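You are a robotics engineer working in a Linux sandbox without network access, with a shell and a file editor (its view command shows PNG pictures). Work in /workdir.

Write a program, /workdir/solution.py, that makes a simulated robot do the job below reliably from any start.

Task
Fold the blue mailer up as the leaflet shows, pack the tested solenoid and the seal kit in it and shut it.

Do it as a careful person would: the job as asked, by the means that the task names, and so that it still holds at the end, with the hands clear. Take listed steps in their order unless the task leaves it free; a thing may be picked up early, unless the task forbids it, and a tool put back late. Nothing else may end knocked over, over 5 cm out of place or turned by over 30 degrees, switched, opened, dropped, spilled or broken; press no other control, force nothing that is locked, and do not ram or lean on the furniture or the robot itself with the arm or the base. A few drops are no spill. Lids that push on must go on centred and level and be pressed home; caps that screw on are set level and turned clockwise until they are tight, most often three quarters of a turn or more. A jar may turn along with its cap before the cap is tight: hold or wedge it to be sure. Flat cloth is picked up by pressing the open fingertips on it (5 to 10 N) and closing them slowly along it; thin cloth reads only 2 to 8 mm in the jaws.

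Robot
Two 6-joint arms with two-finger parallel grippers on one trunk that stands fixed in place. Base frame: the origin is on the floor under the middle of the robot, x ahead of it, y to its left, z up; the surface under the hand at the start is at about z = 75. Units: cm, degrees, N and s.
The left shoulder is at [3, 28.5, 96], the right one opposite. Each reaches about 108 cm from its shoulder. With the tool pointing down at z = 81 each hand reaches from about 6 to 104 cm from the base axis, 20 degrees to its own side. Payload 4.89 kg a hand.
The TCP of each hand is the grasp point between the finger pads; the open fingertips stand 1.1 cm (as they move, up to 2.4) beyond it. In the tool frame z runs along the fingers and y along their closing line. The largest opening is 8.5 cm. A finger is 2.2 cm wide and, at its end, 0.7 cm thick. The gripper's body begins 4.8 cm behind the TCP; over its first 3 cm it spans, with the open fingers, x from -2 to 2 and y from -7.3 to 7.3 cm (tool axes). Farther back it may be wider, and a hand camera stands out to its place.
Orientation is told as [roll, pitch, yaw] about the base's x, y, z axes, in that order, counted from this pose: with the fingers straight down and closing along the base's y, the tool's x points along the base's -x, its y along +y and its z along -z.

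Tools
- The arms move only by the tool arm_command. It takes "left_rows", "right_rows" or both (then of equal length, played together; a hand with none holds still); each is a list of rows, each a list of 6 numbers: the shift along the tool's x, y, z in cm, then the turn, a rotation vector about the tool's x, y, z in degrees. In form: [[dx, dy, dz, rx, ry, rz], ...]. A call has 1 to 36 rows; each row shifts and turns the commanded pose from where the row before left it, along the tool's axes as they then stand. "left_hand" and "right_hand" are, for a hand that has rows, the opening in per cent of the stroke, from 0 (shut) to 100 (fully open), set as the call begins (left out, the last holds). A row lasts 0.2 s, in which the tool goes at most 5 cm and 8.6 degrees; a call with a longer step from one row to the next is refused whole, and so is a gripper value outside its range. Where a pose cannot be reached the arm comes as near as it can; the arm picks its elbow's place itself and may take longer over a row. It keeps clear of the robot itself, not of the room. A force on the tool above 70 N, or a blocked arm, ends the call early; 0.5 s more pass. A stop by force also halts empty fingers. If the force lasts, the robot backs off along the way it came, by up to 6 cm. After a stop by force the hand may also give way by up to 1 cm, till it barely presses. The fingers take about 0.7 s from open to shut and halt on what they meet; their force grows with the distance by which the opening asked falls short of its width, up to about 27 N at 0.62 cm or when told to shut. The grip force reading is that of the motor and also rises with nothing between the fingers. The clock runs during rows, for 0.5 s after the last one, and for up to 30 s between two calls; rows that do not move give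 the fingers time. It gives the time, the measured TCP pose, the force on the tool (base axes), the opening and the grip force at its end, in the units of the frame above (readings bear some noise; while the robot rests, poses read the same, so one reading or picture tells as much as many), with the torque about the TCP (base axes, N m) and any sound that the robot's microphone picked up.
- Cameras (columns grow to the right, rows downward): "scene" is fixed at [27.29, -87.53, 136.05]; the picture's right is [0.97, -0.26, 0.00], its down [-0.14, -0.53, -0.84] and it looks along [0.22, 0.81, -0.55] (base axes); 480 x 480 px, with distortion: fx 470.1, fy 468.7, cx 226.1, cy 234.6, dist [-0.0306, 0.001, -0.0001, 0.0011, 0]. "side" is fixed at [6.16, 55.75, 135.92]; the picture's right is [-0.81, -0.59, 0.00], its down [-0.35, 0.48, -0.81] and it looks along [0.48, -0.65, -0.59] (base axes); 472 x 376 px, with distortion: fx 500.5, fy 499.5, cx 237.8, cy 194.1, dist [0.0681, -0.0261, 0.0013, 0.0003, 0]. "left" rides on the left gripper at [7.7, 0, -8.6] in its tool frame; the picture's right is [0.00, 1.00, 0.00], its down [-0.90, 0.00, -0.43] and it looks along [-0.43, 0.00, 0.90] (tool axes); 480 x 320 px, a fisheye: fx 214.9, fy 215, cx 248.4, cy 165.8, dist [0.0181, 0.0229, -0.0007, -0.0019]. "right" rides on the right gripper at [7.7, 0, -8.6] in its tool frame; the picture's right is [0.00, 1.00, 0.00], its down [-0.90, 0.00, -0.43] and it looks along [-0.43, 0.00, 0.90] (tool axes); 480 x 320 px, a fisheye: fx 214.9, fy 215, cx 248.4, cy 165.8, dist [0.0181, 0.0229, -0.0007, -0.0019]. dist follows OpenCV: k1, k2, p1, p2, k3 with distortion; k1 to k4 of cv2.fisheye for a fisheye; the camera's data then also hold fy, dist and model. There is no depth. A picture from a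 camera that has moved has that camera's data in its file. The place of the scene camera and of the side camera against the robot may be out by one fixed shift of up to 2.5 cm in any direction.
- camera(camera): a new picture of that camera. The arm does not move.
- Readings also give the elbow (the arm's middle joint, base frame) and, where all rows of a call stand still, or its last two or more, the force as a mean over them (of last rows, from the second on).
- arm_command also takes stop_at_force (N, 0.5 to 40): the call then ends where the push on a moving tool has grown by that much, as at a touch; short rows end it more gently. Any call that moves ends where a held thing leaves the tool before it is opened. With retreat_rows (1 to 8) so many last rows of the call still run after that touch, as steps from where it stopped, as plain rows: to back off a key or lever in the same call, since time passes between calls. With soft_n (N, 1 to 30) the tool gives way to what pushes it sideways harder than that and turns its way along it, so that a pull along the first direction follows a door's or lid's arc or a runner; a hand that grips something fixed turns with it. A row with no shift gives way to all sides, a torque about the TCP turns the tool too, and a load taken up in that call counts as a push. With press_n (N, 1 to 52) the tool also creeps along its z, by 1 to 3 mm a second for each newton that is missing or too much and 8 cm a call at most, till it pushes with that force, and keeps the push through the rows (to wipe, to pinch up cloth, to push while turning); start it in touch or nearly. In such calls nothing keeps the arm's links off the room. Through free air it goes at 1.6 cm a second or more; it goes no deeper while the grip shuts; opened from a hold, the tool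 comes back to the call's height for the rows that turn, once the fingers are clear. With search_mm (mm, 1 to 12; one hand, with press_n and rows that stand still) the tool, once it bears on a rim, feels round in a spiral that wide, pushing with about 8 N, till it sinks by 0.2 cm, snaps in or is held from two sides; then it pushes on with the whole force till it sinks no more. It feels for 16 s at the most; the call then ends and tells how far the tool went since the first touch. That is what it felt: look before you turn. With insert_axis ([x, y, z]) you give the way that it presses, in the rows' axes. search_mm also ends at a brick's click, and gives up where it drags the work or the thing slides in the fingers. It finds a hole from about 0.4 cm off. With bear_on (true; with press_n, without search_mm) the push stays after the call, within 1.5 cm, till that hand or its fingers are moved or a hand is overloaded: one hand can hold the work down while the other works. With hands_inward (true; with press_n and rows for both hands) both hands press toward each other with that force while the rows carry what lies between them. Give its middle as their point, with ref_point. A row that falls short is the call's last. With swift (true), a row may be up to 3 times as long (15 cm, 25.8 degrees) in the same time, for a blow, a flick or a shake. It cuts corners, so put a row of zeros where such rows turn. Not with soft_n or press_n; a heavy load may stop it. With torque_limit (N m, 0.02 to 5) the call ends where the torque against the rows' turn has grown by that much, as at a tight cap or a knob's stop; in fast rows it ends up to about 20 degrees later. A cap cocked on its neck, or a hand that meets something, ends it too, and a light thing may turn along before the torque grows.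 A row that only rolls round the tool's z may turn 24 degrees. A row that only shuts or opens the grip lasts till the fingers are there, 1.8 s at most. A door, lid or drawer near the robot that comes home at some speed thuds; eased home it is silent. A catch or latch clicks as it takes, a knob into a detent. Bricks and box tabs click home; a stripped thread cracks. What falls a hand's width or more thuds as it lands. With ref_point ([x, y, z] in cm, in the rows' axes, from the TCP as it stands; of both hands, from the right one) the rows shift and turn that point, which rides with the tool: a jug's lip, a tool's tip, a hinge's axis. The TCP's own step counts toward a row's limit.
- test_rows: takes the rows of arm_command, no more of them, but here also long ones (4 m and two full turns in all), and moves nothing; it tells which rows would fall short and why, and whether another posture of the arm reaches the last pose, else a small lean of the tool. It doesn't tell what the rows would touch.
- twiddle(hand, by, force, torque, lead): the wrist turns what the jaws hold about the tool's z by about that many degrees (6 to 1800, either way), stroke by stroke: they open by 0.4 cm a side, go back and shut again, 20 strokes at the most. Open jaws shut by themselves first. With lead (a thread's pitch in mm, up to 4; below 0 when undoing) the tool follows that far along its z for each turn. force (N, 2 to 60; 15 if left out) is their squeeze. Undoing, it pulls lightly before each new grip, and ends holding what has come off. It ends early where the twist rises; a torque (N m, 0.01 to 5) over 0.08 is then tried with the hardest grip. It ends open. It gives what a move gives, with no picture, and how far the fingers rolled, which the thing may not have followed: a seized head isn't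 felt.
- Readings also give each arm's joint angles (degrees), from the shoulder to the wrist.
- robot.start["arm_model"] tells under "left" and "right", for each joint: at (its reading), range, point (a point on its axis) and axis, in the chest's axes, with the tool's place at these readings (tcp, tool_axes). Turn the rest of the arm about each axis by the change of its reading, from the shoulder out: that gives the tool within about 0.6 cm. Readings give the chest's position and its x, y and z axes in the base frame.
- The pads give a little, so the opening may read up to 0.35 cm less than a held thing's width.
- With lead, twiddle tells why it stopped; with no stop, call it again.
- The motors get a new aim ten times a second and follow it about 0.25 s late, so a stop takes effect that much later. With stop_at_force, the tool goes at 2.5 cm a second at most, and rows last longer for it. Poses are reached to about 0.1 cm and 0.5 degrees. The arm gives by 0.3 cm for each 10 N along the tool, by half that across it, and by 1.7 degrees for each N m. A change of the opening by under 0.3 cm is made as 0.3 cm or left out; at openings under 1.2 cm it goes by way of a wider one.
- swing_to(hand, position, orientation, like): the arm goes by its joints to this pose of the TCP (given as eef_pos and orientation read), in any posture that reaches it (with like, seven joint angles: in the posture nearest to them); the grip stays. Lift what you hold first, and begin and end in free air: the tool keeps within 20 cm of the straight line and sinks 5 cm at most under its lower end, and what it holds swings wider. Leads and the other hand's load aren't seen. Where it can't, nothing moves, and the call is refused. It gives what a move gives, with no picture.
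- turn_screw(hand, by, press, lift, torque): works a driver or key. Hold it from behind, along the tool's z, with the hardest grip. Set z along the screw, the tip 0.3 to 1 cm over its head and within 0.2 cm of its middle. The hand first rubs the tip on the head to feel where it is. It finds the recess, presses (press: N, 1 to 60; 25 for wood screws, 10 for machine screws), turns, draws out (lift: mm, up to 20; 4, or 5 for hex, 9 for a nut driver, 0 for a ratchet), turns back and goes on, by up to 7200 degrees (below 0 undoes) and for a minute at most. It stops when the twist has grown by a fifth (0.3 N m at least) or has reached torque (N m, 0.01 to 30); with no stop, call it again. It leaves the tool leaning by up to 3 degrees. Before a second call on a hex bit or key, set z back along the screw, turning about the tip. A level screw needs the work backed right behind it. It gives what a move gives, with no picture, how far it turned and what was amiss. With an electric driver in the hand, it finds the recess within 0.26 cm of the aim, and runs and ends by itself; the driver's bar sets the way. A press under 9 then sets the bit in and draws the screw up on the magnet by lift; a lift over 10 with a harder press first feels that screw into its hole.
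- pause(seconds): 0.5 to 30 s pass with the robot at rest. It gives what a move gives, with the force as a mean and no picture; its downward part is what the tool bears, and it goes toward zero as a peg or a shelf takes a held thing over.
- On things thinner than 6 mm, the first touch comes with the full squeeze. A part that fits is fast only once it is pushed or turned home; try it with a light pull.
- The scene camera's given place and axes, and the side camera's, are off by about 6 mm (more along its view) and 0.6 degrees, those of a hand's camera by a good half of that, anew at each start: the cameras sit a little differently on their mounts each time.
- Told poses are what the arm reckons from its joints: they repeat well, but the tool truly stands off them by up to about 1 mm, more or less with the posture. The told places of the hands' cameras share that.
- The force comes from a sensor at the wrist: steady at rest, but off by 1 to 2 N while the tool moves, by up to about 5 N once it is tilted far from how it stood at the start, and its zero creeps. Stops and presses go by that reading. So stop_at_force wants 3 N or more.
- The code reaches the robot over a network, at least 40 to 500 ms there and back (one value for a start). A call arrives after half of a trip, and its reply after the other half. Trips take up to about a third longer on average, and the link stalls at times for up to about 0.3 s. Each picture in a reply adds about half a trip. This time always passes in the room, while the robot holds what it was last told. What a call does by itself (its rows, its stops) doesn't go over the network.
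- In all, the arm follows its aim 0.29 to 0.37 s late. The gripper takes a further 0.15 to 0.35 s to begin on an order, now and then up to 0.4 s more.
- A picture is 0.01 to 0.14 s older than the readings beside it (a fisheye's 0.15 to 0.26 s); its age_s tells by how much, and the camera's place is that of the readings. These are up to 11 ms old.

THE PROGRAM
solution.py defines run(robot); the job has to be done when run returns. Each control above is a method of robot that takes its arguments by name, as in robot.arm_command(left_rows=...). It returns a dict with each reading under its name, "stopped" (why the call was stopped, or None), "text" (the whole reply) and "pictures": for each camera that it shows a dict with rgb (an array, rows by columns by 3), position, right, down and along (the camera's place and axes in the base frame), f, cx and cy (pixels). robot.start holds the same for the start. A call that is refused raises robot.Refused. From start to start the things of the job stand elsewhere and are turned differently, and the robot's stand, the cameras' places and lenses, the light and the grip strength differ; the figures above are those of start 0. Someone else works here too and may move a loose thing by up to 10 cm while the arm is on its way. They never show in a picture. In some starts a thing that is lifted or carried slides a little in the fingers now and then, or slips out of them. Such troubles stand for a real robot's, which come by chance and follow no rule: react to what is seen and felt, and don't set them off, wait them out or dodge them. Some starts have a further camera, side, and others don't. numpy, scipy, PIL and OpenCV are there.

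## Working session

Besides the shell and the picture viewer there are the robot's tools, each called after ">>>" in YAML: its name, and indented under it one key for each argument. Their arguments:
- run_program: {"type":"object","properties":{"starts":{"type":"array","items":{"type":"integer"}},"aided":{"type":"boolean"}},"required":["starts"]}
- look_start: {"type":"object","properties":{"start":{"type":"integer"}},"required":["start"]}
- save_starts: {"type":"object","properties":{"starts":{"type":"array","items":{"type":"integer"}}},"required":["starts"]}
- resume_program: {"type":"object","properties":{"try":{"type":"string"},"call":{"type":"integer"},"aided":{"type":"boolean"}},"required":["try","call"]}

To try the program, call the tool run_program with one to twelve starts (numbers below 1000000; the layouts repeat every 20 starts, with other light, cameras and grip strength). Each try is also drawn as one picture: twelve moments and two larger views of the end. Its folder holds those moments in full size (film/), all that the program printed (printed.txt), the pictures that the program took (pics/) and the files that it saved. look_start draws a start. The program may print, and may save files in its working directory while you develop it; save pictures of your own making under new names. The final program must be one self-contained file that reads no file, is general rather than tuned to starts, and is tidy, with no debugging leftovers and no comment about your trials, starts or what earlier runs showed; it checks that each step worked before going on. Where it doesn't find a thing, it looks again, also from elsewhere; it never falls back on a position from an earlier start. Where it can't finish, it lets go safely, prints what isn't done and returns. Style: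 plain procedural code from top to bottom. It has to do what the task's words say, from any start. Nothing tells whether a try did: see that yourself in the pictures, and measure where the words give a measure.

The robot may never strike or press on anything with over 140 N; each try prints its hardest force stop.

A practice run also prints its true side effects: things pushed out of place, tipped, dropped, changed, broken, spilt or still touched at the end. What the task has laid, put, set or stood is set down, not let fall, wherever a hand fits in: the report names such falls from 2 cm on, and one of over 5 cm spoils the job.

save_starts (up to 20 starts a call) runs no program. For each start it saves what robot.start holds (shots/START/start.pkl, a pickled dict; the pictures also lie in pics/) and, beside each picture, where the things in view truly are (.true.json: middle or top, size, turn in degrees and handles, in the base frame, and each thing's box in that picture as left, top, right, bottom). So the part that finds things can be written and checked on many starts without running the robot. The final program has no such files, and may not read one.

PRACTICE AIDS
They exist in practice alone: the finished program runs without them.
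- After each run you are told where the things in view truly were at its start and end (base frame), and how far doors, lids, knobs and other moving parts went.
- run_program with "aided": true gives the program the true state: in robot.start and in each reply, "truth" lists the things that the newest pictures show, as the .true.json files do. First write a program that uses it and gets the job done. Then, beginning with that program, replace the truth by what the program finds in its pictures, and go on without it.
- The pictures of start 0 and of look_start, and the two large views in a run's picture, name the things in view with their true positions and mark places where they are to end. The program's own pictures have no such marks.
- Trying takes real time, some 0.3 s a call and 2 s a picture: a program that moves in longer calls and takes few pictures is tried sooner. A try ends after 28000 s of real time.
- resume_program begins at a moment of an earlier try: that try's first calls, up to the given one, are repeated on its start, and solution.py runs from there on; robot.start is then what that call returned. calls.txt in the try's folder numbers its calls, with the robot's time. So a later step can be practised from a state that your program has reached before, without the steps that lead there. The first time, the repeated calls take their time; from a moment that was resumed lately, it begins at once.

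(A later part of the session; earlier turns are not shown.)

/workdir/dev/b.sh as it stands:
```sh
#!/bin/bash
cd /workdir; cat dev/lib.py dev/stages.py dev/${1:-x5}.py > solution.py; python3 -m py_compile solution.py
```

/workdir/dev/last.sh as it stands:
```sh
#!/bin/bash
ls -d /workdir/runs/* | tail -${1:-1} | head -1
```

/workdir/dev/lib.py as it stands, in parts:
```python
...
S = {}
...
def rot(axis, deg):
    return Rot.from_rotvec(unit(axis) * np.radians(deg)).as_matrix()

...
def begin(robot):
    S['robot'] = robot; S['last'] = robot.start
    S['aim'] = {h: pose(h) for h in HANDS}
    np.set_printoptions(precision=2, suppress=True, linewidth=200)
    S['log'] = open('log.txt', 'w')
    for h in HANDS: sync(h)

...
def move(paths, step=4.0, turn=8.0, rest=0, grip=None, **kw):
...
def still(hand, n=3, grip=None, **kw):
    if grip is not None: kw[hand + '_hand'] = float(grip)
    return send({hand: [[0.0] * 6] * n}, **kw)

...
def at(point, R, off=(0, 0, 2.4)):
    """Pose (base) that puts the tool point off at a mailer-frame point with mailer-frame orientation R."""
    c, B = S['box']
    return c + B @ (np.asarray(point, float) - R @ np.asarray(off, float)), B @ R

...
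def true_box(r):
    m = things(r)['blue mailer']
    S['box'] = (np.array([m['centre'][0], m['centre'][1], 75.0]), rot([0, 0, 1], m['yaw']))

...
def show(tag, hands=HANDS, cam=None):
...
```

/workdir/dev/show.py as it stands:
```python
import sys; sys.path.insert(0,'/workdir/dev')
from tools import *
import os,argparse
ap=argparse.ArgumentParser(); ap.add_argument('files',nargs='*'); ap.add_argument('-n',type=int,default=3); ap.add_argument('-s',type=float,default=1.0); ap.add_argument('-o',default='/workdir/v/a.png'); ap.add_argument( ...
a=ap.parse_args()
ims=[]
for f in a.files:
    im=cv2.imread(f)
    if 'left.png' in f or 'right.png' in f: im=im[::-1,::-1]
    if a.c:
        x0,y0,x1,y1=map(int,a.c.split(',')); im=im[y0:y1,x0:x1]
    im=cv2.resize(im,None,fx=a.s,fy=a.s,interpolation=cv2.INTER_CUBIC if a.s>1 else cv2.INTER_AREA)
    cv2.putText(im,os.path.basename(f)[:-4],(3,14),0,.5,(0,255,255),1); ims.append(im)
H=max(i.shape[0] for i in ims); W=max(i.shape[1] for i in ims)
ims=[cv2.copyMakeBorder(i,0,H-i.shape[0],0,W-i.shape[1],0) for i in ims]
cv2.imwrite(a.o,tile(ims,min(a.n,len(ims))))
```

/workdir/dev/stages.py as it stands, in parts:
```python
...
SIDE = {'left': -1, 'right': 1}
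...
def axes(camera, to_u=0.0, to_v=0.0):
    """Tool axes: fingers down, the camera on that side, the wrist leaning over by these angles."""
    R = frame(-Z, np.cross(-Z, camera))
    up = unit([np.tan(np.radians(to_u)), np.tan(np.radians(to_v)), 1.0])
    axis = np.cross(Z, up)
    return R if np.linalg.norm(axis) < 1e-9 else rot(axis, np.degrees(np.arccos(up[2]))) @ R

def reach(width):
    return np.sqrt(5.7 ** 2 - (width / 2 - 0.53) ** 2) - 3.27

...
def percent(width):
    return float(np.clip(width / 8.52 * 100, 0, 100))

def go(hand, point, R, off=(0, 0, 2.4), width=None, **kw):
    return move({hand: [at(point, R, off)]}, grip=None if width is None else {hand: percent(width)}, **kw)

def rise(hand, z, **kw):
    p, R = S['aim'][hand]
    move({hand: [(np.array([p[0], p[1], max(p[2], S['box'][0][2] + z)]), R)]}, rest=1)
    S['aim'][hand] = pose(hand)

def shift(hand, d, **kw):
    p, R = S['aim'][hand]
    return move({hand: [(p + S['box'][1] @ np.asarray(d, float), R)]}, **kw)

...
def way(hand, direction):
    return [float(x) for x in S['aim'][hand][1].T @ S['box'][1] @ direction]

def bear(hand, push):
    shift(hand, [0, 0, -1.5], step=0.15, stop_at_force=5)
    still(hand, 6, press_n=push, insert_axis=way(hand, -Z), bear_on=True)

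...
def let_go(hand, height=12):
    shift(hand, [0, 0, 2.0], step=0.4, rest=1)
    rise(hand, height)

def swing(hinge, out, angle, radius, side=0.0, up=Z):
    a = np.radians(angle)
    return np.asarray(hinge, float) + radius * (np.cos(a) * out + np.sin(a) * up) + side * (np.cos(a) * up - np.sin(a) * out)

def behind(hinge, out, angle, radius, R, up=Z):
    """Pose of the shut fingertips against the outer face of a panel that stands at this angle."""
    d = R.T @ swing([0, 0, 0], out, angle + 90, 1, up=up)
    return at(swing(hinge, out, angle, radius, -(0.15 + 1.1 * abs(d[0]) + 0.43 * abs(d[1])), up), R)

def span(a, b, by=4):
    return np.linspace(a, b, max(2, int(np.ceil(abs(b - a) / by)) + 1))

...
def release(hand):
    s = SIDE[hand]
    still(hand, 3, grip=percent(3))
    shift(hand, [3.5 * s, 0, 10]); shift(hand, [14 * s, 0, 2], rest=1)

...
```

>>> resume_program:
  try: "032_start14"
  call: 195
  aided: true

```text
start 14: the program ran to its end; ended at 456 s after 26 calls; force stops 0; side effects: none; picture: runs/033_start14/film.png
truly, at the start (base frame, cm): blue mailer middle [53.2, -4.6, 75.1], turned -94.0 degrees; tested solenoid middle [44.4, 29.2, 76.2], turned -102.0 degrees; blue mailer inside top [53.6, -4.6, 75.3], turned -94.0 degrees; seal kit middle [63.7, -27.4, 75.9], turned 180.0 degrees; red spool middle [53.5, -45.1, 77.6], turned -90.0 degrees; gold spool middle [53.5, -49.7, 77.5], turned -90.0 degrees; blue mailer left inner wall middle [54.5, 15.1, 75.1], turned to 0.0 degrees (shut 90.0, open 0.0); black spool middle [53.5, -54.3, 77.4], turned -90.0 degrees; blue mailer left wall top middle [54.3, 11.5, 75.1], turned to 0.0 degrees (shut 90.0, open 0.0); blue mailer left outer wall middle [54.0, 8.0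, 75.1], turned to -0.0 degrees (shut 90.0, open 0.0); blue spring middle [46.0, -45.1, 76.7], turned -90.0 degrees; blue mailer left front ear middle [45.2, 7.4, 75.1], turned to -0.0 degrees (shut 90.0, open 0.0); blue mailer right inner wall middle [52.0, -24.3, 75.1], turned to 0.0 degrees (shut 90.0, open 0.0); blue mailer left back ear middle [62.7, 6.3, 75.1], turned to 0.0 degrees (shut 90.0, open 0.0); silver spool middle [53.5, -58.9, 77.3], turned -90.0 degrees; green spring middle [46.0, -49.7, 76.6], turned -90.0 degrees
truly, at the end (base frame, cm): blue mailer middle [50.2, 0.1, 75.1], turned -91.0 degrees; tested solenoid middle [44.4, 29.2, 76.2], turned -102.0 degrees; blue mailer inside top [50.6, 0.1, 75.3], turned -91.0 degrees; seal kit middle [63.7, -27.4, 75.9], turned 180.0 degrees; blue mailer left lid wing middle [56.0, 10.6, 87.2], turned to 4.7 degrees (shut 90.0, open 0.0); blue mailer right lid wing middle [55.7, -10.6, 87.2], turned to 0.8 degrees (shut 90.0, open 0.0); blue mailer left wall top middle [50.4, 9.1, 81.6], turned to 93.1 degrees (shut 90.0, open 0.0); blue mailer right wall top middle [50.0, -8.9, 81.6], turned to 93.1 degrees (shut 90.0, open 0.0); blue mailer left outer wall middle [50.4, 9.5, 78.4], turned to 89.6 degrees (shut 90.0, open 0.0); blue mailer right outer wall middle [50.0, -9.2, 78.4], turned to 89.6 degrees (shut 90.0, open 0.0); blue mailer left inner wall middle [50.4, 8.8, 78.4], turned to 86.3 degrees (shut 90.0, open 0.0); blue mailer right inner wall middle [50.0, -8.5, 78.4], turned to 86.3 degrees (shut 90.0, open 0.0); blue mailer left back ear middle [53.5, 9.1, 78.3], turned to 89.5 degrees (shut 90.0, open 0.0); blue mailer lid middle [56.0, 0.0, 87.1], turned to -0.3 degrees (shut 90.0, open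 0.0); blue mailer tuck flap middle [56.0, 0.0, 95.5], turned to 3.4 degrees (shut 90.0, open 0.0); blue mailer front wall middle [44.6, 0.2, 78.4], turned to 90.3 degrees (shut 90.0, open 0.0)
truly, parts that move: blue mailer left inner wall turns from 90 (shut) to 0 (open) degrees: 0 at the start, 0 to 99.6 on the way, 86.3 at the end; blue mailer left wall top turns from 90 (shut) to 0 (open) degrees: 0 at the start, 0 to 94.1 on the way, 93.1 at the end; blue mailer left outer wall turns from 90 (shut) to 0 (open) degrees: -0 at the start, -0 to 90.4 on the way, 89.6 at the end; blue mailer left front ear turns from 90 (shut) to 0 (open) degrees: -0 at the start, -0 to -0 on the way, -0 at the end; blue mailer right inner wall turns from 90 (shut) to 0 (open) degrees: 0 at the start, 0 to 99.9 on the way, 86.3 at the end; blue mailer left back ear turns from 90 (shut) to 0 (open) degrees: 0 at the start, 0 to 89.5 on the way, 89.5 at the end; blue mailer left lid wing turns from 90 (shut) to 0 (open) degrees: 4.7 at the start, 4.7 to 4.7 on the way, 4.7 at the end; blue mailer right lid wing turns from 90 (shut) to 0 (open) degrees: 0.9 at the start, 0.8 to 0.9 on the way, 0.8 at the end
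```

```bash
cd /workdir; cat $(dev/last.sh)/log.txt; tail -1 $(dev/last.sh)/calls.txt
```

```text
#0 start | l -23.0,-0.1,13.4 F0,-0,0 w2.99 | r 8.9,-0.0,9.7 F0,1,1 || BW=89 FW=90 LLW=5 LOW=90 LWT=80 RBE=90 RIW=86 ROW=90 RWT=93 TF=3 box [50.2, 0.1, 75.1] -91
#4 touch | l -9.0,0.0,7.1 F-0,0,1 STOP touch || LIW=99
#5 press | l -9.0,0.0,7.1 F-0,-0,9 ||
#6 press | l -8.9,0.0,7.1 F-1,-2,12 ||
#7 press | l -8.9,0.0,7.1 F0,-1,16 || LIW=95 LWT=84
#8 press | l -8.8,0.0,7.0 F-1,-2,19 || LIW=92 LWT=88
#9 press | l -8.8,0.0,7.0 F-1,-3,23 || LIW=88 LWT=93
#10 press | l -8.8,0.0,7.0 F-2,-3,28 ||
#11 press | l -8.8,0.0,7.0 F-3,-4,33 ||
#12 press | l -8.8,0.0,7.0 F-3,-4,35 ||
#13 press | l -8.8,0.0,7.0 F-1,-4,39 ||
#15 free | l -8.9,0.0,9.7 F-0,-0,0 ||
[('right lid wing', 0.8), ('left lid wing', 4.7), ('right wall top', 93.1), ('left wall top', 93.1), ('right outer wall', 89.6), ('left outer wall', 89.6), ('right inner wall', 86.3), ('left inner wall', 86.3), ('right back ear', 89.5), ('lid', -0.3), ('tuck flap', 3.4), ('front wall', 90.3)]
#20 touch | r 9.0,0.0,7.1 F1,0,2 STOP touch ||
#21 press | r 9.0,0.0,7.0 F2,-3,19 ||
#22 press | r 9.0,0.0,7.0 F3,-6,41 ||
#24 free | r 9.0,0.0,9.7 F1,0,0 ||
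[('left lid wing', 4.7), ('right lid wing', 0.8), ('left wall top', 93.1), ('right wall top', 93.1), ('left outer wall', 89.6), ('right outer wall', 89.6), ('left inner wall', 86.3), ('right inner wall', 86.3), ('right back ear', 89.5), ('lid', -0.3), ('tuck flap', 3.4), ('front wall', 90.3)]
221 455.6 s arm_command
```

```bash
cd /workdir; grep -l SOUND runs/*/log.txt; cat >> dev/stages.py <<'EOF'

def seat_tabs(hand):
    s = SIDE[hand]; R = axes(-V, 0, -15)
    go(hand, [9.0 * s, 0, 11], R, width=0)
    go(hand, [9.0 * s, 0, 7.9], R, rest=2)
    shift(hand, -Z * 1.5, step=0.1, stop_at_force=4); show('touch', [hand])
    still(hand, 10, press_n=32, insert_axis=way(hand, -Z)); show('press', [hand])
    let_go(hand); shift(hand, s * U * 12 + Z * 4)

def pack(hand, centre, along, width, u):
    c, B = S['box']
    d = B.T @ along; p = B.T @ (centre - c)
    if d[1] > 0: d = -d
    lean = 10
    R = rot(np.cross(Z, d), lean) @ axes(d); off = np.array([1.1, 0, reach(width)])
    spot = np.array([p[0], p[1], 0.25]) + d * (1.1 - 0.2)
    go(hand, spot + Z * 12, R, off, width=min(8.52, width + 3))
    go(hand, spot, R, off, rest=1)
    still(hand, 4, grip=0); show('gripped', [hand])
    rise(hand, 14); show('lifted', [hand])
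    R = axes(-V, 0, -lean); spot = np.array([u, 0.3 - 0.9, 0.55])
    go(hand, spot + Z * 10, R, off)
    go(hand, spot + Z * 0.6, R, off, step=2, rest=1); show('above', [hand])
    shift(hand, -Z * 1.2, step=0.1, stop_at_force=4); show('set', [hand])
    still(hand, 3, grip=percent(width + 0.7)); show('open', [hand])
    rise(hand, 14); shift(hand, SIDE[hand] * U * 22, rest=1); show('away', [hand])

def grip_flap(hand):
    s = SIDE[hand]; R = axes(s * U, 20 * s, 0)
    spot = np.array([3.8 * s, 5.7, 21.0])
    go(hand, spot + [14 * s, 0, 8], R, width=6)
    go(hand, spot + [3.0 * s, 0, 8], R)
    go(hand, spot, R, rest=1)
    still(hand, 4, grip=0); show('grip', [hand])

def wing(hand):
    s = SIDE[hand]
    def finger(a):
        hinge = np.array([8.23 * s, 5.7, 13.0])
        inward = np.interp(a, [-10, 25, 90, 140, 172], [0, 8, 12, 20, 25])
        R = axes(-V, s * np.interp(a, [100, 140, 172], [42, 30, 20]), -inward)
        return behind(hinge, s * U, a, 4.0, R, up=-V)
    R = axes(-V, 42 * s, 0)
    move({hand: [at([22 * s, 9, 16], R), at([12.2 * s, 9, 13.0], R)]}, grip={hand: 0}, rest=1)
    a0 = -10
    for a in (90, 130, 172, 75):
        move({hand: [finger(x) for x in span(a0, a, 8)]}, step=1, rest=1); show('wing%d' % a); a0 = a
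    shift(hand, s * U * 12 + Z * 4, rest=1); show('free', [hand])
EOF
cat > dev/x6.py <<'EOF'

def run(robot):
    begin(robot); true_box(robot.start); show('start')
    def d(yaw): return rot(Z, yaw)[:, 0]
    pack('right', np.array([63.7,-27.4,75.9]), d(180), 4.8, 2.0); show('k', cam='right')
    pack('left', np.array([44.4,29.2,76.2]), d(-102+90), 2.4, -3.3); show('k', cam='left')
    grip_flap('left'); wing('right'); release('left')
    grip_flap('right'); wing('left'); release('right'); show('end', cam='scene right')
EOF
dev/b.sh x6
```

```text
runs/032_start14/log.txt
```

>>> resume_program:
  try: "033_start14"
  call: 221
  aided: true

```text
start 14: the program ran to its end; ended at 551 s after 50 calls; force stops 1, the hardest at 70 N; side effects: none; picture: runs/034_start14/film.png
truly, at the start (base frame, cm): blue mailer middle [53.2, -4.6, 75.1], turned -94.0 degrees; tested solenoid middle [44.4, 29.2, 76.2], turned -102.0 degrees; blue mailer inside top [53.6, -4.6, 75.3], turned -94.0 degrees; seal kit middle [63.7, -27.4, 75.9], turned 180.0 degrees; red spool middle [53.5, -45.1, 77.6], turned -90.0 degrees; gold spool middle [53.5, -49.7, 77.5], turned -90.0 degrees; blue mailer left inner wall middle [54.5, 15.1, 75.1], turned to 0.0 degrees (shut 90.0, open 0.0); black spool middle [53.5, -54.3, 77.4], turned -90.0 degrees; blue mailer left wall top middle [54.3, 11.5, 75.1], turned to 0.0 degrees (shut 90.0, open 0.0); blue mailer left outer wall middle [54.0, 8.0, 75.1], turned to -0.0 degrees (shut 90.0, open 0.0); blue spring middle [46.0, -45.1, 76.7], turned -90.0 degrees; blue mailer left front ear middle [45.2, 7.4, 75.1], turned to -0.0 degrees (shut 90.0, open 0.0); blue mailer right inner wall middle [52.0, -24.3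, 75.1], turned to 0.0 degrees (shut 90.0, open 0.0); blue mailer left back ear middle [62.7, 6.3, 75.1], turned to 0.0 degrees (shut 90.0, open 0.0); silver spool middle [53.5, -58.9, 77.3], turned -90.0 degrees; green spring middle [46.0, -49.7, 76.6], turned -90.0 degrees
truly, at the end (base frame, cm): blue mailer middle [45.0, 30.1, 80.8], turned -123.0 degrees; tested solenoid middle [43.3, 31.1, 76.2], turned -59.0 degrees; blue mailer inside top [45.1, 30.1, 80.4], turned -123.0 degrees; seal kit middle [50.4, -1.8, 75.9], turned -180.0 degrees; blue mailer front wall middle [47.6, 28.4, 86.5], turned to 90.3 degrees (shut 90.0, open 0.0); blue mailer right wall top middle [45.5, 19.0, 80.9], turned to 93.8 degrees (shut 90.0, open 0.0); blue mailer right inner wall middle [43.0, 21.1, 80.9], turned to 85.5 degrees (shut 90.0, open 0.0); blue mailer right outer wall middle [42.6, 20.5, 80.9], turned to 89.6 degrees (shut 90.0, open 0.0); blue mailer left wall top middle [55.4, 34.1, 80.9], turned to 93.0 degrees (shut 90.0, open 0.0); blue mailer left inner wall middle [52.5, 35.5, 80.9], turned to 86.4 degrees (shut 90.0, open 0.0); blue mailer left outer wall middle [52.9, 36.1, 80.9], turned to 89.6 degrees (shut 90.0, open 0.0); blue mailer lid middle [55.1, 23.5, 75.2], turned to -0.9 degrees (shut 90.0, open 0.0); blue mailer back wall middle [47.8, 28.3, 75.2], turned to 89.5 degrees (shut 90.0, open 0.0); blue mailer right lid wing middle [49.3, 14.6, 75.2], turned to 0.6 degrees (shut 90.0, open 0.0); blue mailer tuck flap middle [62.1, 18.9, 75.2], turned to 1.9 degrees (shut 90.0, open 0.0); blue mailer left lid wing middle [61.0, 32.3, 75.4], turned to 4.6 degrees (shut 90.0, open 0.0)
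truly, parts that move: blue mailer left inner wall turns from 90 (shut) to 0 (open) degrees: 0 at the start, 0 to 99 on the way, 86.4 at the end; blue mailer left wall top turns from 90 (shut) to 0 (open) degrees: 0 at the start, 0 to 94.1 on the way, 93 at the end; blue mailer left outer wall turns from 90 (shut) to 0 (open) degrees: -0 at the start, -0 to 90.4 on the way, 89.6 at the end; blue mailer left front ear turns from 90 (shut) to 0 (open) degrees: -0 at the start, -0 to -0 on the way, -0 at the end; blue mailer right inner wall turns from 90 (shut) to 0 (open) degrees: 0 at the start, 0 to 86.3 on the way, 85.5 at the end; blue mailer left back ear turns from 90 (shut) to 0 (open) degrees: 0 at the start, 0 to 0 on the way, 0 at the end; blue mailer right wall top turns from 90 (shut) to 0 (open) degrees: 93.1 at the start, 93 to 94.9 on the way, 93.8 at the end; blue mailer right lid wing turns from 90 (shut) to 0 (open) degrees: 0.9 at the start, -0.2 to 1.3 on the way, 0.6 at the end
```

```bash
cd /workdir; cat $(dev/last.sh)/log.txt; tail -1 $(dev/last.sh)/calls.txt;  python3 dev/show.py -n 2 -s 1.2 $(dev/last.sh)/s00*.png
```

```text
#0 start | l -21.0,0.1,13.8 F0,-0,0 | r 21.1,-0.0,13.7 F0,0,1 || FW=90 LIW=86 LLW=5 LOW=90 LWT=93 RBE=90 RIW=86 ROW=90 RWT=93 TF=3 box [50.2, 0.1, 75.1] -91
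#3 gripped | r 27.3,14.3,0.3 F-0,1,1 w4.68 ||
#4 lifted | r 27.3,14.2,11.6 F0,1,0 w4.68 ||
#6 above | r 1.9,0.6,2.6 F12,-3,36 w4.68 || BW=90 LID=2 box [44.8, 15.3, 75.7] -104 tilt 3
#7 set | r 1.8,0.6,2.6 F1,-0,3 w4.68 STOP touch || LID=1 box [44.7, 15.3, 75.7] -104 tilt 3
#8 open | r 1.8,0.6,2.6 F1,-0,4 w5.56 || box [44.8, 15.3, 75.7] -104 tilt 3
#10 away | r 23.8,0.6,11.6 F0,-0,1 w5.56 || box [44.9, 15.2, 75.1] -105
#10 k | l -21.0,0.0,13.8 F0,-0,1 | r 23.8,0.6,11.6 F0,-0,1 w5.56 ||
   !!STOP 14 stopped in row 1 (left hand): the force on the tool passed its limit at 70 N (the readings are from after the stop); the commanded pose is now the measured one [[-0.3, -0.4, 10.0], [0.3, -0.4, 0.7]]
#14 gripped | l -29.0,-5.7,2.5 F0,-0,10 STOP stopped in row 1 (left hand): the force on the tool passed its limit at 70 N (the readings are from after the  || box [45.2, 13.9, 75.1] -101
#15 lifted | l -29.0,-5.8,11.3 F0,-0,1 w1.64 ||
#17 above | l -3.1,0.6,2.9 F-2,-1,34 w1.64 || RWT=95 TF=2 box [46.8, 13.1, 79.1] -101 tilt 45
#18 set | l -3.2,0.6,2.9 F-1,0,3 w1.64 STOP touch || box [46.7, 13.1, 79.1] -101 tilt 45
#19 open | l -3.2,0.5,2.9 F0,-0,4 w3.12 || box [46.6, 13.1, 79.0] -100 tilt 44
#21 away | l -25.2,0.3,11.6 F0,1,1 w3.12 || LID=-1 box [45.0, 30.1, 80.8] -123 tilt 89
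#21 k | l -25.2,0.3,11.6 F0,1,1 w3.12 | r 23.8,0.6,11.6 F0,-0,1 w5.56 || box [45.0, 30.1, 80.8] -123 tilt 89
#26 grip | l -3.8,5.8,20.9 F0,-0,1 || box [45.0, 30.1, 80.8] -123 tilt 89
#28 wing90 | l -3.8,5.8,20.9 F0,0,1 | r 8.8,1.7,12.9 F-1,-3,2 || box [45.0, 30.1, 80.8] -123 tilt 89
#29 wing130 | l -3.8,5.8,20.9 F0,0,1 | r 6.5,2.0,13.0 F-0,-2,2 || box [45.0, 30.1, 80.8] -123 tilt 89
#30 wing172 | l -3.8,5.8,20.9 F0,0,1 | r 4.4,4.0,13.0 F0,-1,2 || box [45.0, 30.1, 80.8] -123 tilt 89
#31 wing75 | l -3.8,5.8,20.9 F0,0,1 | r 10.1,2.1,13.0 F-1,-4,2 || box [45.0, 30.1, 80.8] -123 tilt 89
#32 free | r 22.1,2.1,16.9 F-1,-3,2 || box [45.0, 30.1, 80.8] -123 tilt 89
#39 grip | r 3.8,5.6,20.9 F-0,-1,2 || box [45.0, 30.1, 80.8] -123 tilt 89
#41 wing90 | l -8.8,1.7,13.1 F-0,-1,1 | r 3.8,5.6,20.9 F-0,-1,1 || box [45.0, 30.1, 80.8] -123 tilt 89
#42 wing130 | l -6.4,2.1,12.9 F-0,-1,1 | r 3.8,5.6,20.9 F-0,-1,1 || box [45.0, 30.1, 80.8] -123 tilt 89
#43 wing172 | l -4.5,4.0,13.1 F-1,-1,0 | r 3.8,5.6,20.9 F-0,-1,1 || box [45.0, 30.1, 80.8] -123 tilt 89
#44 wing75 | l -10.0,2.0,13.0 F-0,-1,1 | r 3.8,5.6,20.9 F-0,-1,1 || box [45.0, 30.1, 80.8] -123 tilt 89
#45 free | l -22.0,2.1,17.0 F-0,-1,1 || box [45.0, 30.1, 80.8] -123 tilt 89
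#48 end | l -22.0,2.1,17.0 F-0,-1,1 | r 21.3,5.7,32.9 F-1,-1,0 w2.99 || box [45.0, 30.1, 80.8] -123 tilt 89
271 550.8 s camera
```

View /workdir/v/a.png

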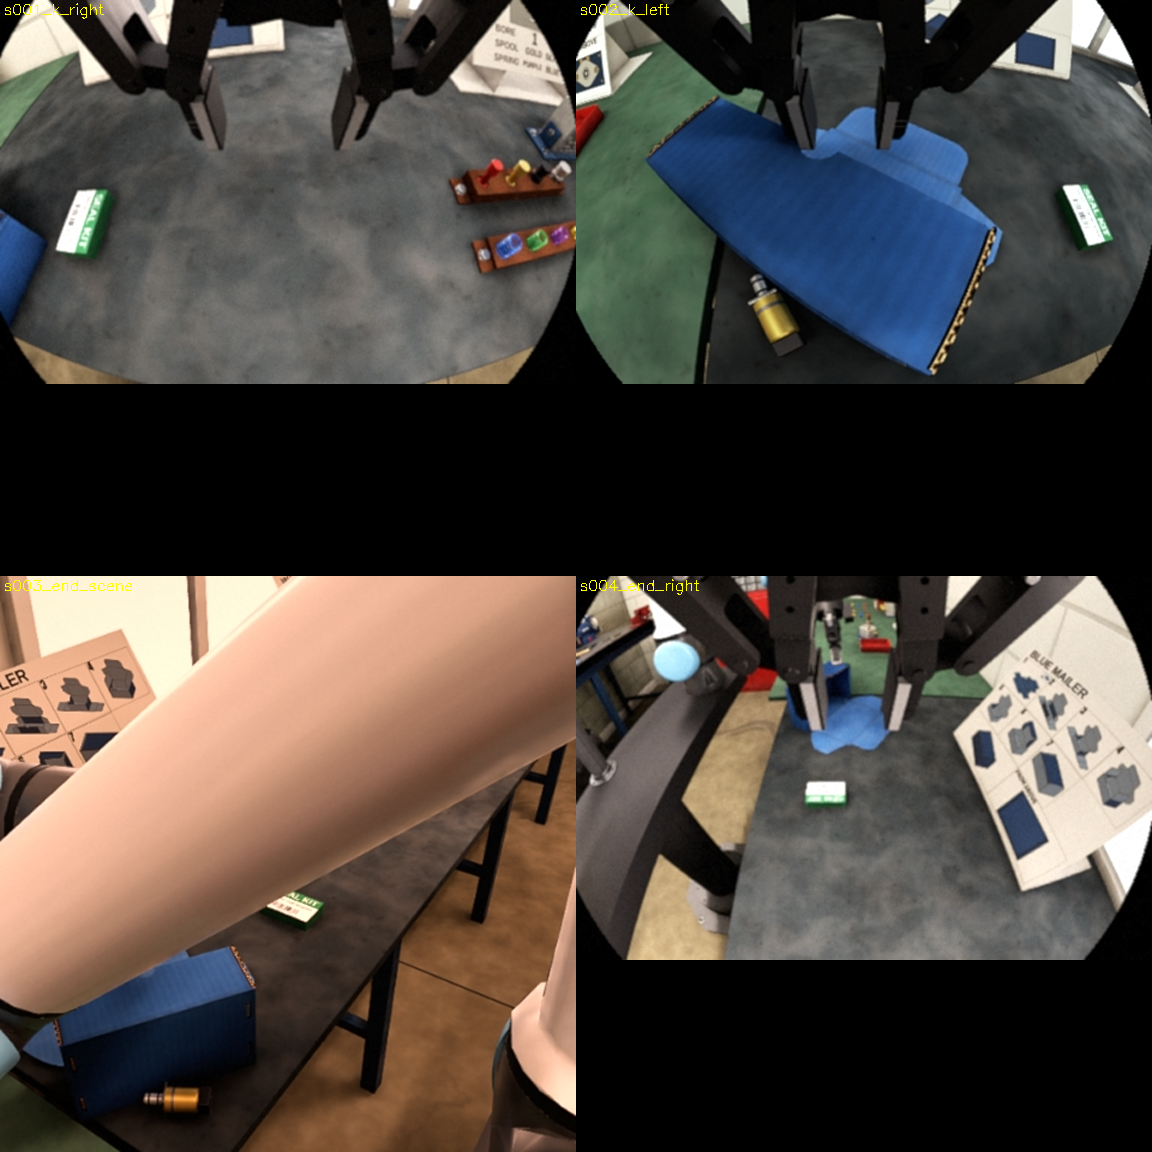

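```bash
cd /workdir; python3 - <<'EOF'
s=open('dev/stages.py').read()
s=s.replace("""    go(hand, spot + Z * 10, R, off)
    go(hand, spot + Z * 0.6, R, off, step=2""","""    go(hand, [SIDE[hand] * 25, -2, 11], R, off)
    go(hand, spot + Z * 9, R, off)
    go(hand, spot + Z * 0.6, R, off, step=2""")
open('dev/stages.py','w').write(s)
EOF
dev/b.sh x6
```

```text
(no output)
```

>>> resume_program:
  try: "033_start14"
  call: 221
  aided: true

```text
start 14: the program ran to its end; ended at 555 s after 52 calls; force stops 0; side effects: none; picture: runs/035_start14/film.png
truly, at the start (base frame, cm): blue mailer middle [53.2, -4.6, 75.1], turned -94.0 degrees; tested solenoid middle [44.4, 29.2, 76.2], turned -102.0 degrees; blue mailer inside top [53.6, -4.6, 75.3], turned -94.0 degrees; seal kit middle [63.7, -27.4, 75.9], turned 180.0 degrees; red spool middle [53.5, -45.1, 77.6], turned -90.0 degrees; gold spool middle [53.5, -49.7, 77.5], turned -90.0 degrees; blue mailer left inner wall middle [54.5, 15.1, 75.1], turned to 0.0 degrees (shut 90.0, open 0.0); black spool middle [53.5, -54.3, 77.4], turned -90.0 degrees; blue mailer left wall top middle [54.3, 11.5, 75.1], turned to 0.0 degrees (shut 90.0, open 0.0); blue mailer left outer wall middle [54.0, 8.0, 75.1], turned to -0.0 degrees (shut 90.0, open 0.0); blue spring middle [46.0, -45.1, 76.7], turned -90.0 degrees; blue mailer left front ear middle [45.2, 7.4, 75.1], turned to -0.0 degrees (shut 90.0, open 0.0); blue mailer right inner wall middle [52.0, -24.3, 75.1], turned to 0.0 degrees (shut 90.0, open 0.0); blue mailer left back ear middle [62.7, 6.3, 75.1], turned to 0.0 degrees (shut 90.0, open 0.0); silver spool middle [53.5, -58.9, 77.3], turned -90.0 degrees; green spring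 middle [46.0, -49.7, 76.6], turned -90.0 degrees
truly, at the end (base frame, cm): blue mailer middle [50.2, 0.1, 75.1], turned -91.0 degrees; tested solenoid middle [50.6, 3.3, 76.5], turned -91.0 degrees; blue mailer inside top [50.6, 0.1, 75.3], turned -91.0 degrees; seal kit middle [50.5, -2.2, 76.2], turned 179.0 degrees; blue mailer left lid wing middle [53.7, 8.2, 87.2], turned to 90.8 degrees (shut 90.0, open 0.0); blue mailer left wall top middle [50.4, 9.1, 81.6], turned to 93.0 degrees (shut 90.0, open 0.0); blue mailer left outer wall middle [50.4, 9.4, 78.4], turned to 89.6 degrees (shut 90.0, open 0.0); blue mailer left inner wall middle [50.4, 8.7, 78.4], turned to 86.3 degrees (shut 90.0, open 0.0); blue mailer tuck flap middle [55.9, 0.0, 95.5], turned to -0.0 degrees (shut 90.0, open 0.0); blue mailer lid middle [55.9, 0.0, 87.1], turned to 0.2 degrees (shut 90.0, open 0.0); blue mailer right lid wing middle [53.4, -8.2, 87.2], turned to 89.7 degrees (shut 90.0, open 0.0); blue mailer back wall middle [55.9, 0.0, 78.4], turned to 89.8 degrees (shut 90.0, open 0.0); blue mailer front wall middle [44.6, 0.2, 78.4], turned to 90.2 degrees (shut 90.0, open 0.0); blue mailer right wall top middle [50.1, -9.0, 81.6], turned to 93.0 degrees (shut 90.0, open 0.0); blue mailer right back ear middle [53.2, -9.0, 78.3], turned to 89.5 degrees (shut 90.0, open 0.0); blue mailer right outer wall middle [50.1, -9.3, 78.4], turned to 89.6 degrees (shut 90.0, open 0.0)
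truly, parts that move: blue mailer left inner wall turns from 90 (shut) to 0 (open) degrees: 0 at the start, 0 to 86.3 on the way, 86.3 at the end; blue mailer left wall top turns from 90 (shut) to 0 (open) degrees: 0 at the start, 0 to 93.1 on the way, 93 at the end; blue mailer left outer wall turns from 90 (shut) to 0 (open) degrees: -0 at the start, -0 to 89.6 on the way, 89.6 at the end; blue mailer left front ear turns from 90 (shut) to 0 (open) degrees: -0 at the start, -0 to -0 on the way, -0 at the end; blue mailer right inner wall turns from 90 (shut) to 0 (open) degrees: 0 at the start, 0 to 86.4 on the way, 86.4 at the end; blue mailer left back ear turns from 90 (shut) to 0 (open) degrees: 0 at the start, 0 to 89.5 on the way, 89.5 at the end; blue mailer left lid wing turns from 90 (shut) to 0 (open) degrees: 4.7 at the start, 4.7 to 172 on the way, 90.8 at the end; blue mailer right lid wing turns from 90 (shut) to 0 (open) degrees: 0.8 at the start, 0.8 to 170.6 on the way, 89.7 at the end
```

```bash
cd /workdir; cat $(dev/last.sh)/log.txt; tail -1 $(dev/last.sh)/calls.txt;  python3 dev/show.py -n 2 -s 1.0 $(dev/last.sh)/s00*.png
```

```text
#0 start | l -21.0,0.1,13.8 F0,-0,0 | r 21.1,-0.0,13.7 F0,0,1 || FW=90 LIW=86 LLW=5 LOW=90 LWT=93 RBE=90 RIW=86 ROW=90 RWT=93 TF=3 box [50.2, 0.1, 75.1] -91
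#3 gripped | r 27.3,14.2,0.3 F0,0,1 w4.68 ||
#4 lifted | r 27.3,14.2,11.6 F0,0,0 w4.68 ||
#7 above | r 2.0,0.6,1.0 F0,0,1 w4.68 || BW=89
#8 set | r 2.0,0.6,0.6 F0,1,2 w4.68 STOP touch ||
#9 open | r 2.0,0.6,0.6 F0,1,1 w5.56 ||
#11 away | r 24.0,0.6,11.7 F0,0,1 w5.56 ||
#11 k | l -21.0,0.1,13.8 F-0,-0,1 | r 24.0,0.6,11.7 F0,0,1 w5.56 || LBE=90
#15 gripped | l -29.0,-6.2,0.4 F0,-0,0 w2.39 ||
#16 lifted | l -29.0,-6.2,11.6 F-0,0,-1 w2.39 ||
#19 above | l -3.2,0.5,1.4 F0,-0,-0 w2.39 ||
#20 set | l -3.2,0.5,0.7 F-0,0,1 w2.39 STOP touch ||
#21 open | l -3.2,0.5,0.7 F-0,0,0 w3.12 ||
#23 away | l -25.3,0.5,11.6 F1,-1,0 w3.12 ||
#23 k | l -25.3,0.5,11.6 F1,-1,0 w3.12 | r 24.0,0.6,11.7 F0,0,0 w5.56 ||
#28 grip | l -3.8,5.7,21.0 F0,-0,1 w0.29 || TF=0
#30 wing90 | l -3.9,5.7,21.0 F-1,-1,1 w0.31 | r 8.8,1.7,13.0 F1,-3,2 || LID=-2 RLW=88 TF=2 box [49.6, 0.2, 75.2] -92
#31 wing130 | l -3.8,5.8,21.1 F-2,0,1 w0.29 | r 6.4,2.0,13.0 F2,-3,2 || RLW=129 box [49.8, 0.2, 75.2] -91
#32 wing172 | l -3.8,5.8,21.1 F-0,1,1 w0.29 | r 4.4,4.0,13.0 F1,-3,2 || LID=-0 RLW=171 box [50.2, 0.1, 75.2] -91
#33 wing75 | l -3.8,5.8,21.1 F0,0,1 w0.29 | r 10.0,2.0,13.0 F-1,-4,2 || RLW=90 TF=0
#34 free | r 22.0,2.0,17.0 F-1,-3,2 ||
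#41 grip | r 3.8,5.6,21.0 F-0,-1,1 w0.29 ||
#43 wing90 | l -8.9,1.6,13.0 F-2,-0,0 | r 3.8,5.6,21.0 F1,-2,1 w0.31 || LLW=87 LID=-2 TF=2 box [49.7, 0.0, 75.2] -90
#44 wing130 | l -6.5,2.0,13.0 F-2,-1,0 | r 3.8,5.6,21.0 F2,-1,1 w0.29 || LLW=130 box [49.8, -0.1, 75.2] -91
#45 wing172 | l -4.5,4.1,13.0 F-2,-2,1 | r 3.8,5.7,20.9 F1,-0,1 w0.29 || LLW=172 LID=-0 box [50.2, 0.1, 75.2] -91
#46 wing75 | l -10.1,2.1,13.0 F0,-1,0 | r 3.8,5.7,20.9 F0,-1,1 w0.29 || LLW=91 TF=0
#47 free | l -22.0,2.1,17.0 F0,-1,1 ||
#50 end | l -22.0,2.1,17.0 F-0,-1,1 | r 21.3,5.7,33.0 F-0,-1,1 w2.99 ||
273 555.3 s camera
```

View /workdir/v/a.png

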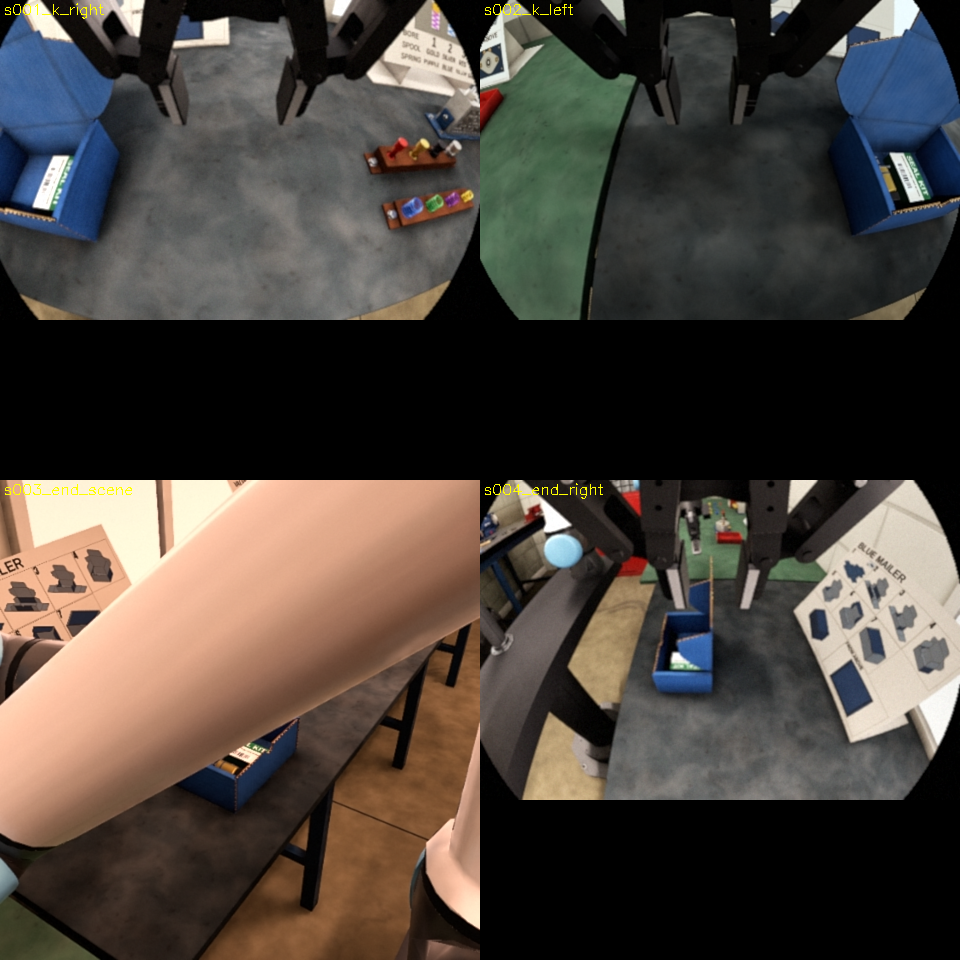

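```bash
cd /workdir; cat >> dev/stages.py <<'EOF'

def hold_wall(hand):
    s = SIDE[hand]; R = axes(s * U, 22 * s, 0); off = (-0.5, 0, reach(7))
    spot = np.array([9.48 * s, 0, 6.85])
    go(hand, spot + [8 * s, 0, 5], R, off, width=7)
    go(hand, spot + [0, 0, 0.8], R, off, step=2, rest=2)
    bear(hand, 25); show('held', [hand])

def tuck(hand):
    s = SIDE[hand]; hinge = np.array([0, 5.65, 6.65])
    knee = lambda lid, u: swing(hinge + U * u * s, V, 90 + lid, 10.96)
    def gripped(lid, flap):
        return at(swing(knee(lid, 3.8), V, 90 + lid + flap, 3.4), rot(U, lid + flap) @ axes(s * U, 20 * s, 0))
    move({hand: [gripped(*x) for x in np.linspace([0, 0], [-12, 85], 12)]}, step=1.5, rest=1); show('bent')
    move({hand: [gripped(*x) for x in np.linspace([-12, 85], [0, 42], 6)]}, step=1.5, rest=1)
    w = 4.5
    still(hand, 3, grip=percent(w)); show('opened', [hand])
    shift(hand, [2 * s, -4, 5], rest=1); show('off', [hand])
    def tip(point, lean, side):
        return at(point, axes(s * U, 0, -lean), (0, side * s * w / 2, reach(w)))
    def front(lid, flap, radius, lean):
        return tip(swing(knee(lid, 2), V, 90 + lid + flap, radius, -0.2), lean, -1)
    def rear(lid, back, lean):
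        return tip(swing(hinge + U * 2 * s, V, 90 + lid, 10.96 - back, -0.15), lean, 1)
    move({hand: [at([2 * s, 7, 28], axes(s * U))]})
    a = np.array([0, 20, 5.3, 0.0])
    for b in ([3, 70, 5.0, 0], [3, 112, 4.4, 0], [30, 112, 4.1, 0], [56, 112, 3.5, 14], [68, 108, 3.2, 22]):
        move({hand: [front(*x) for x in np.linspace(a, b, 8)]}, step=1, rest=1); show(str(b)); a = b
    a = np.array([68, 4.2, 22.0])
    for b in ([76, 4.2, 0], [88, 4.0, -15], [93, 4.0, -15]):
        move({hand: [rear(*x) for x in np.linspace(a, b, 5)]}, step=1, rest=1); show(str(b)); a = b
    rise(hand, 14); show('up', [hand])
EOF
cat > dev/x6.py <<'EOF'

def run(robot):
    begin(robot); true_box(robot.start); show('start')
    hold_wall('left'); grip_flap('right'); tuck('right')
    let_go('left'); shift('left', -U*12+Z*5); show('end', cam='scene right')
EOF
dev/b.sh x6; python3 -c "
import solution as s, numpy as np
print(s.axes(s.U)); print(s.axes(-s.U))"
```

```text
[[ 1.  0. -0.]
 [ 0. -1. -0.]
 [-0.  0. -1.]]
[[-1.  0. -0.]
 [ 0.  1. -0.]
 [ 0.  0. -1.]]
```

```bash
cd /workdir; sed -i 's/(0, side \* s \* w \/ 2, reach(w))/(0, -side * s * w \/ 2, reach(w))/' dev/stages.py; dev/b.sh x6
```

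```text
(no output)
```

>>> resume_program:
  try: "035_start14"
  call: 273
  aided: true

```text
start 14: the program ran to its end; ended at 609 s after 27 calls; force stops 0; side effects: post box lid is still touched; picture: runs/036_start14/film.png
truly, at the start (base frame, cm): blue mailer middle [53.2, -4.6, 75.1], turned -94.0 degrees; tested solenoid middle [44.4, 29.2, 76.2], turned -102.0 degrees; blue mailer inside top [53.6, -4.6, 75.3], turned -94.0 degrees; seal kit middle [63.7, -27.4, 75.9], turned 180.0 degrees; red spool middle [53.5, -45.1, 77.6], turned -90.0 degrees; gold spool middle [53.5, -49.7, 77.5], turned -90.0 degrees; blue mailer left inner wall middle [54.5, 15.1, 75.1], turned to 0.0 degrees (shut 90.0, open 0.0); black spool middle [53.5, -54.3, 77.4], turned -90.0 degrees; blue mailer left wall top middle [54.3, 11.5, 75.1], turned to 0.0 degrees (shut 90.0, open 0.0); blue mailer left outer wall middle [54.0, 8.0, 75.1], turned to -0.0 degrees (shut 90.0, open 0.0); blue spring middle [46.0, -45.1, 76.7], turned -90.0 degrees; blue mailer left front ear middle [45.2, 7.4, 75.1], turned to -0.0 degrees (shut 90.0, open 0.0); blue mailer right inner wall middle [52.0, -24.3, 75.1], turned to 0.0 degrees (shut 90.0, open 0.0); blue mailer left back ear middle [62.7, 6.3, 75.1], turned to 0.0 degrees (shut 90.0, open 0.0); silver spool middle [53.5, -58.9, 77.3], turned -90.0 degrees; green spring middle [46.0, -49.7, 76.6], turned -90.0 degrees
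truly, at the end (base frame, cm): blue mailer middle [50.3, 0.0, 75.1], turned -91.0 degrees; tested solenoid middle [50.7, 3.3, 76.5], turned -91.0 degrees; blue mailer inside top [50.7, 0.0, 75.3], turned -91.0 degrees; seal kit middle [50.6, -2.2, 76.2], turned 179.0 degrees; blue mailer tuck flap middle [43.8, 0.2, 86.7], turned to 49.7 degrees (shut 90.0, open 0.0); blue mailer lid middle [51.2, 0.0, 84.6], turned to 56.2 degrees (shut 90.0, open 0.0); blue mailer right lid wing middle [49.7, -8.2, 82.6], turned to 89.7 degrees (shut 90.0, open 0.0); blue mailer right wall top middle [50.1, -9.0, 81.6], turned to 91.8 degrees (shut 90.0, open 0.0); blue mailer front wall middle [44.7, 0.1, 78.4], turned to 90.7 degrees (shut 90.0, open 0.0); blue mailer left lid wing middle [50.1, 8.2, 82.6], turned to 90.8 degrees (shut 90.0, open 0.0); blue mailer right inner wall middle [50.2, -8.6, 78.4], turned to 87.6 degrees (shut 90.0, open 0.0); blue mailer right outer wall middle [50.1, -9.3, 78.4], turned to 89.6 degrees (shut 90.0, open 0.0); blue mailer left wall top middle [50.5, 9.1, 81.6], turned to 93.0 degrees (shut 90.0, open 0.0); blue mailer back wall middle [55.9, -0.1, 78.4], turned to 91.2 degrees (shut 90.0, open 0.0); blue mailer right back ear middle [53.2, -9.0, 78.2], turned to 89.5 degrees (shut 90.0, open 0.0); blue mailer left inner wall middle [50.5, 8.7, 78.4], turned to 86.4 degrees (shut 90.0, open 0.0)
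truly, parts that move: blue mailer left inner wall turns from 90 (shut) to 0 (open) degrees: 0 at the start, 0 to 86.4 on the way, 86.4 at the end; blue mailer left wall top turns from 90 (shut) to 0 (open) degrees: 0 at the start, 0 to 93.1 on the way, 93 at the end; blue mailer left outer wall turns from 90 (shut) to 0 (open) degrees: -0 at the start, -0 to 89.8 on the way, 89.6 at the end; blue mailer left front ear turns from 90 (shut) to 0 (open) degrees: -0 at the start, -0 to -0 on the way, -0 at the end; blue mailer right inner wall turns from 90 (shut) to 0 (open) degrees: 0 at the start, 0 to 87.6 on the way, 87.6 at the end; blue mailer left back ear turns from 90 (shut) to 0 (open) degrees: 0 at the start, 0 to 0 on the way, 0 at the end; blue mailer left lid wing turns from 90 (shut) to 0 (open) degrees: 4.7 at the start, 4.7 to 172 on the way, 90.8 at the end; blue mailer right lid wing turns from 90 (shut) to 0 (open) degrees: 0.8 at the start, 0.8 to 170.6 on the way, 89.7 at the end
```

```bash
cd /workdir; cat $(dev/last.sh)/log.txt; tail -1 $(dev/last.sh)/calls.txt;  python3 dev/show.py -n 2 -s 1.0 $(dev/last.sh)/s00*.png
```

```text
#0 start | l -22.0,2.1,17.0 F0,-1,1 | r 21.3,5.7,33.0 F-0,-1,1 w2.99 || BW=90 FW=90 LIW=86 LLW=91 LOW=90 LWT=93 RBE=90 RLW=90 ROW=90 RWT=93 box [50.2, 0.1, 75.1] -91
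#4 held | l -9.7,0.0,5.6 F-1,-3,26 w7.12 || RIW=86
#8 grip | r 3.8,5.7,21.0 F0,-1,1 w0.29 ||
#9 bent | l -9.7,0.1,5.6 F-0,-2,25 w7.12 | r 3.8,4.6,18.5 F-2,-6,8 w0.29 || BW=87 LID=-6 TF=82
#11 opened | r 3.8,3.3,20.2 F0,-2,3 w4.47 || BW=90 LID=1 TF=41
#12 off | r 5.8,-0.6,25.1 F-0,-1,3 w4.47 ||
#14 [3, 70, 5.0, 0] | l -9.7,0.1,5.6 F0,-2,25 w7.12 | r 2.0,2.6,19.1 F-1,-1,2 w4.52 || LID=6 TF=64
#15 [3, 112, 4.4, 0] | l -9.7,0.1,5.6 F0,-2,25 w7.12 | r 2.0,3.2,15.8 F0,-2,3 w4.52 || LID=4 TF=109
#16 [30, 112, 4.1, 0] | l -9.7,0.1,5.6 F0,-2,25 w7.12 | r 2.0,-0.3,13.1 F0,-0,6 w4.6 || LID=28
#17 [56, 112, 3.5, 14] | l -9.7,0.1,5.6 F1,-2,25 w7.12 | r 2.0,-2.2,10.0 F1,-3,6 w4.6 || LID=54 TF=106
#18 [68, 108, 3.2, 22] | l -9.7,0.1,5.6 F0,-2,25 w7.12 | r 2.0,-2.5,9.2 F1,6,21 w4.81 || LID=58
   !!STOP 19 stopped in row 6 (right hand): the held thing left the tool; the commanded pose is now the measured one [[-2.0, 0.7, 25.0], [-2.8, -0.2, 3.6]]
#19 [76, 4.2, 0] | l -9.7,0.1,5.6 F-1,-2,25 w7.12 | r 2.0,-2.6,9.9 F0,-3,4 w4.52 STOP stopped in row 6 (right hand): the held thing left the tool; the commanded pose is now the measured one || LID=60 TF=95
#20 [88, 4.0, -15] | l -9.7,0.1,5.6 F-1,-2,24 w7.15 | r 2.0,-3.3,7.6 F0,1,6 w4.45 || LID=86 TF=54
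#21 [93, 4.0, -15] | l -9.7,0.1,5.6 F-1,-2,24 w7.15 | r 2.0,-3.0,7.2 F1,6,11 w4.55 || TF=50
#22 up | r 2.0,-3.4,11.5 F-0,-1,-1 w4.39 || LID=56
   !!STOP 23 stopped in row 5 (left hand): the held thing left the tool; the commanded pose is now the measured one [[-1.2, -0.5, 0.2], [-0.6, 0.2, -0.8]]
#25 end | l -21.7,-0.1,14.8 F0,-0,1 w6.89 | r 2.0,-3.4,11.5 F-0,-1,-1 w4.39 ||
300 608.9 s camera
```

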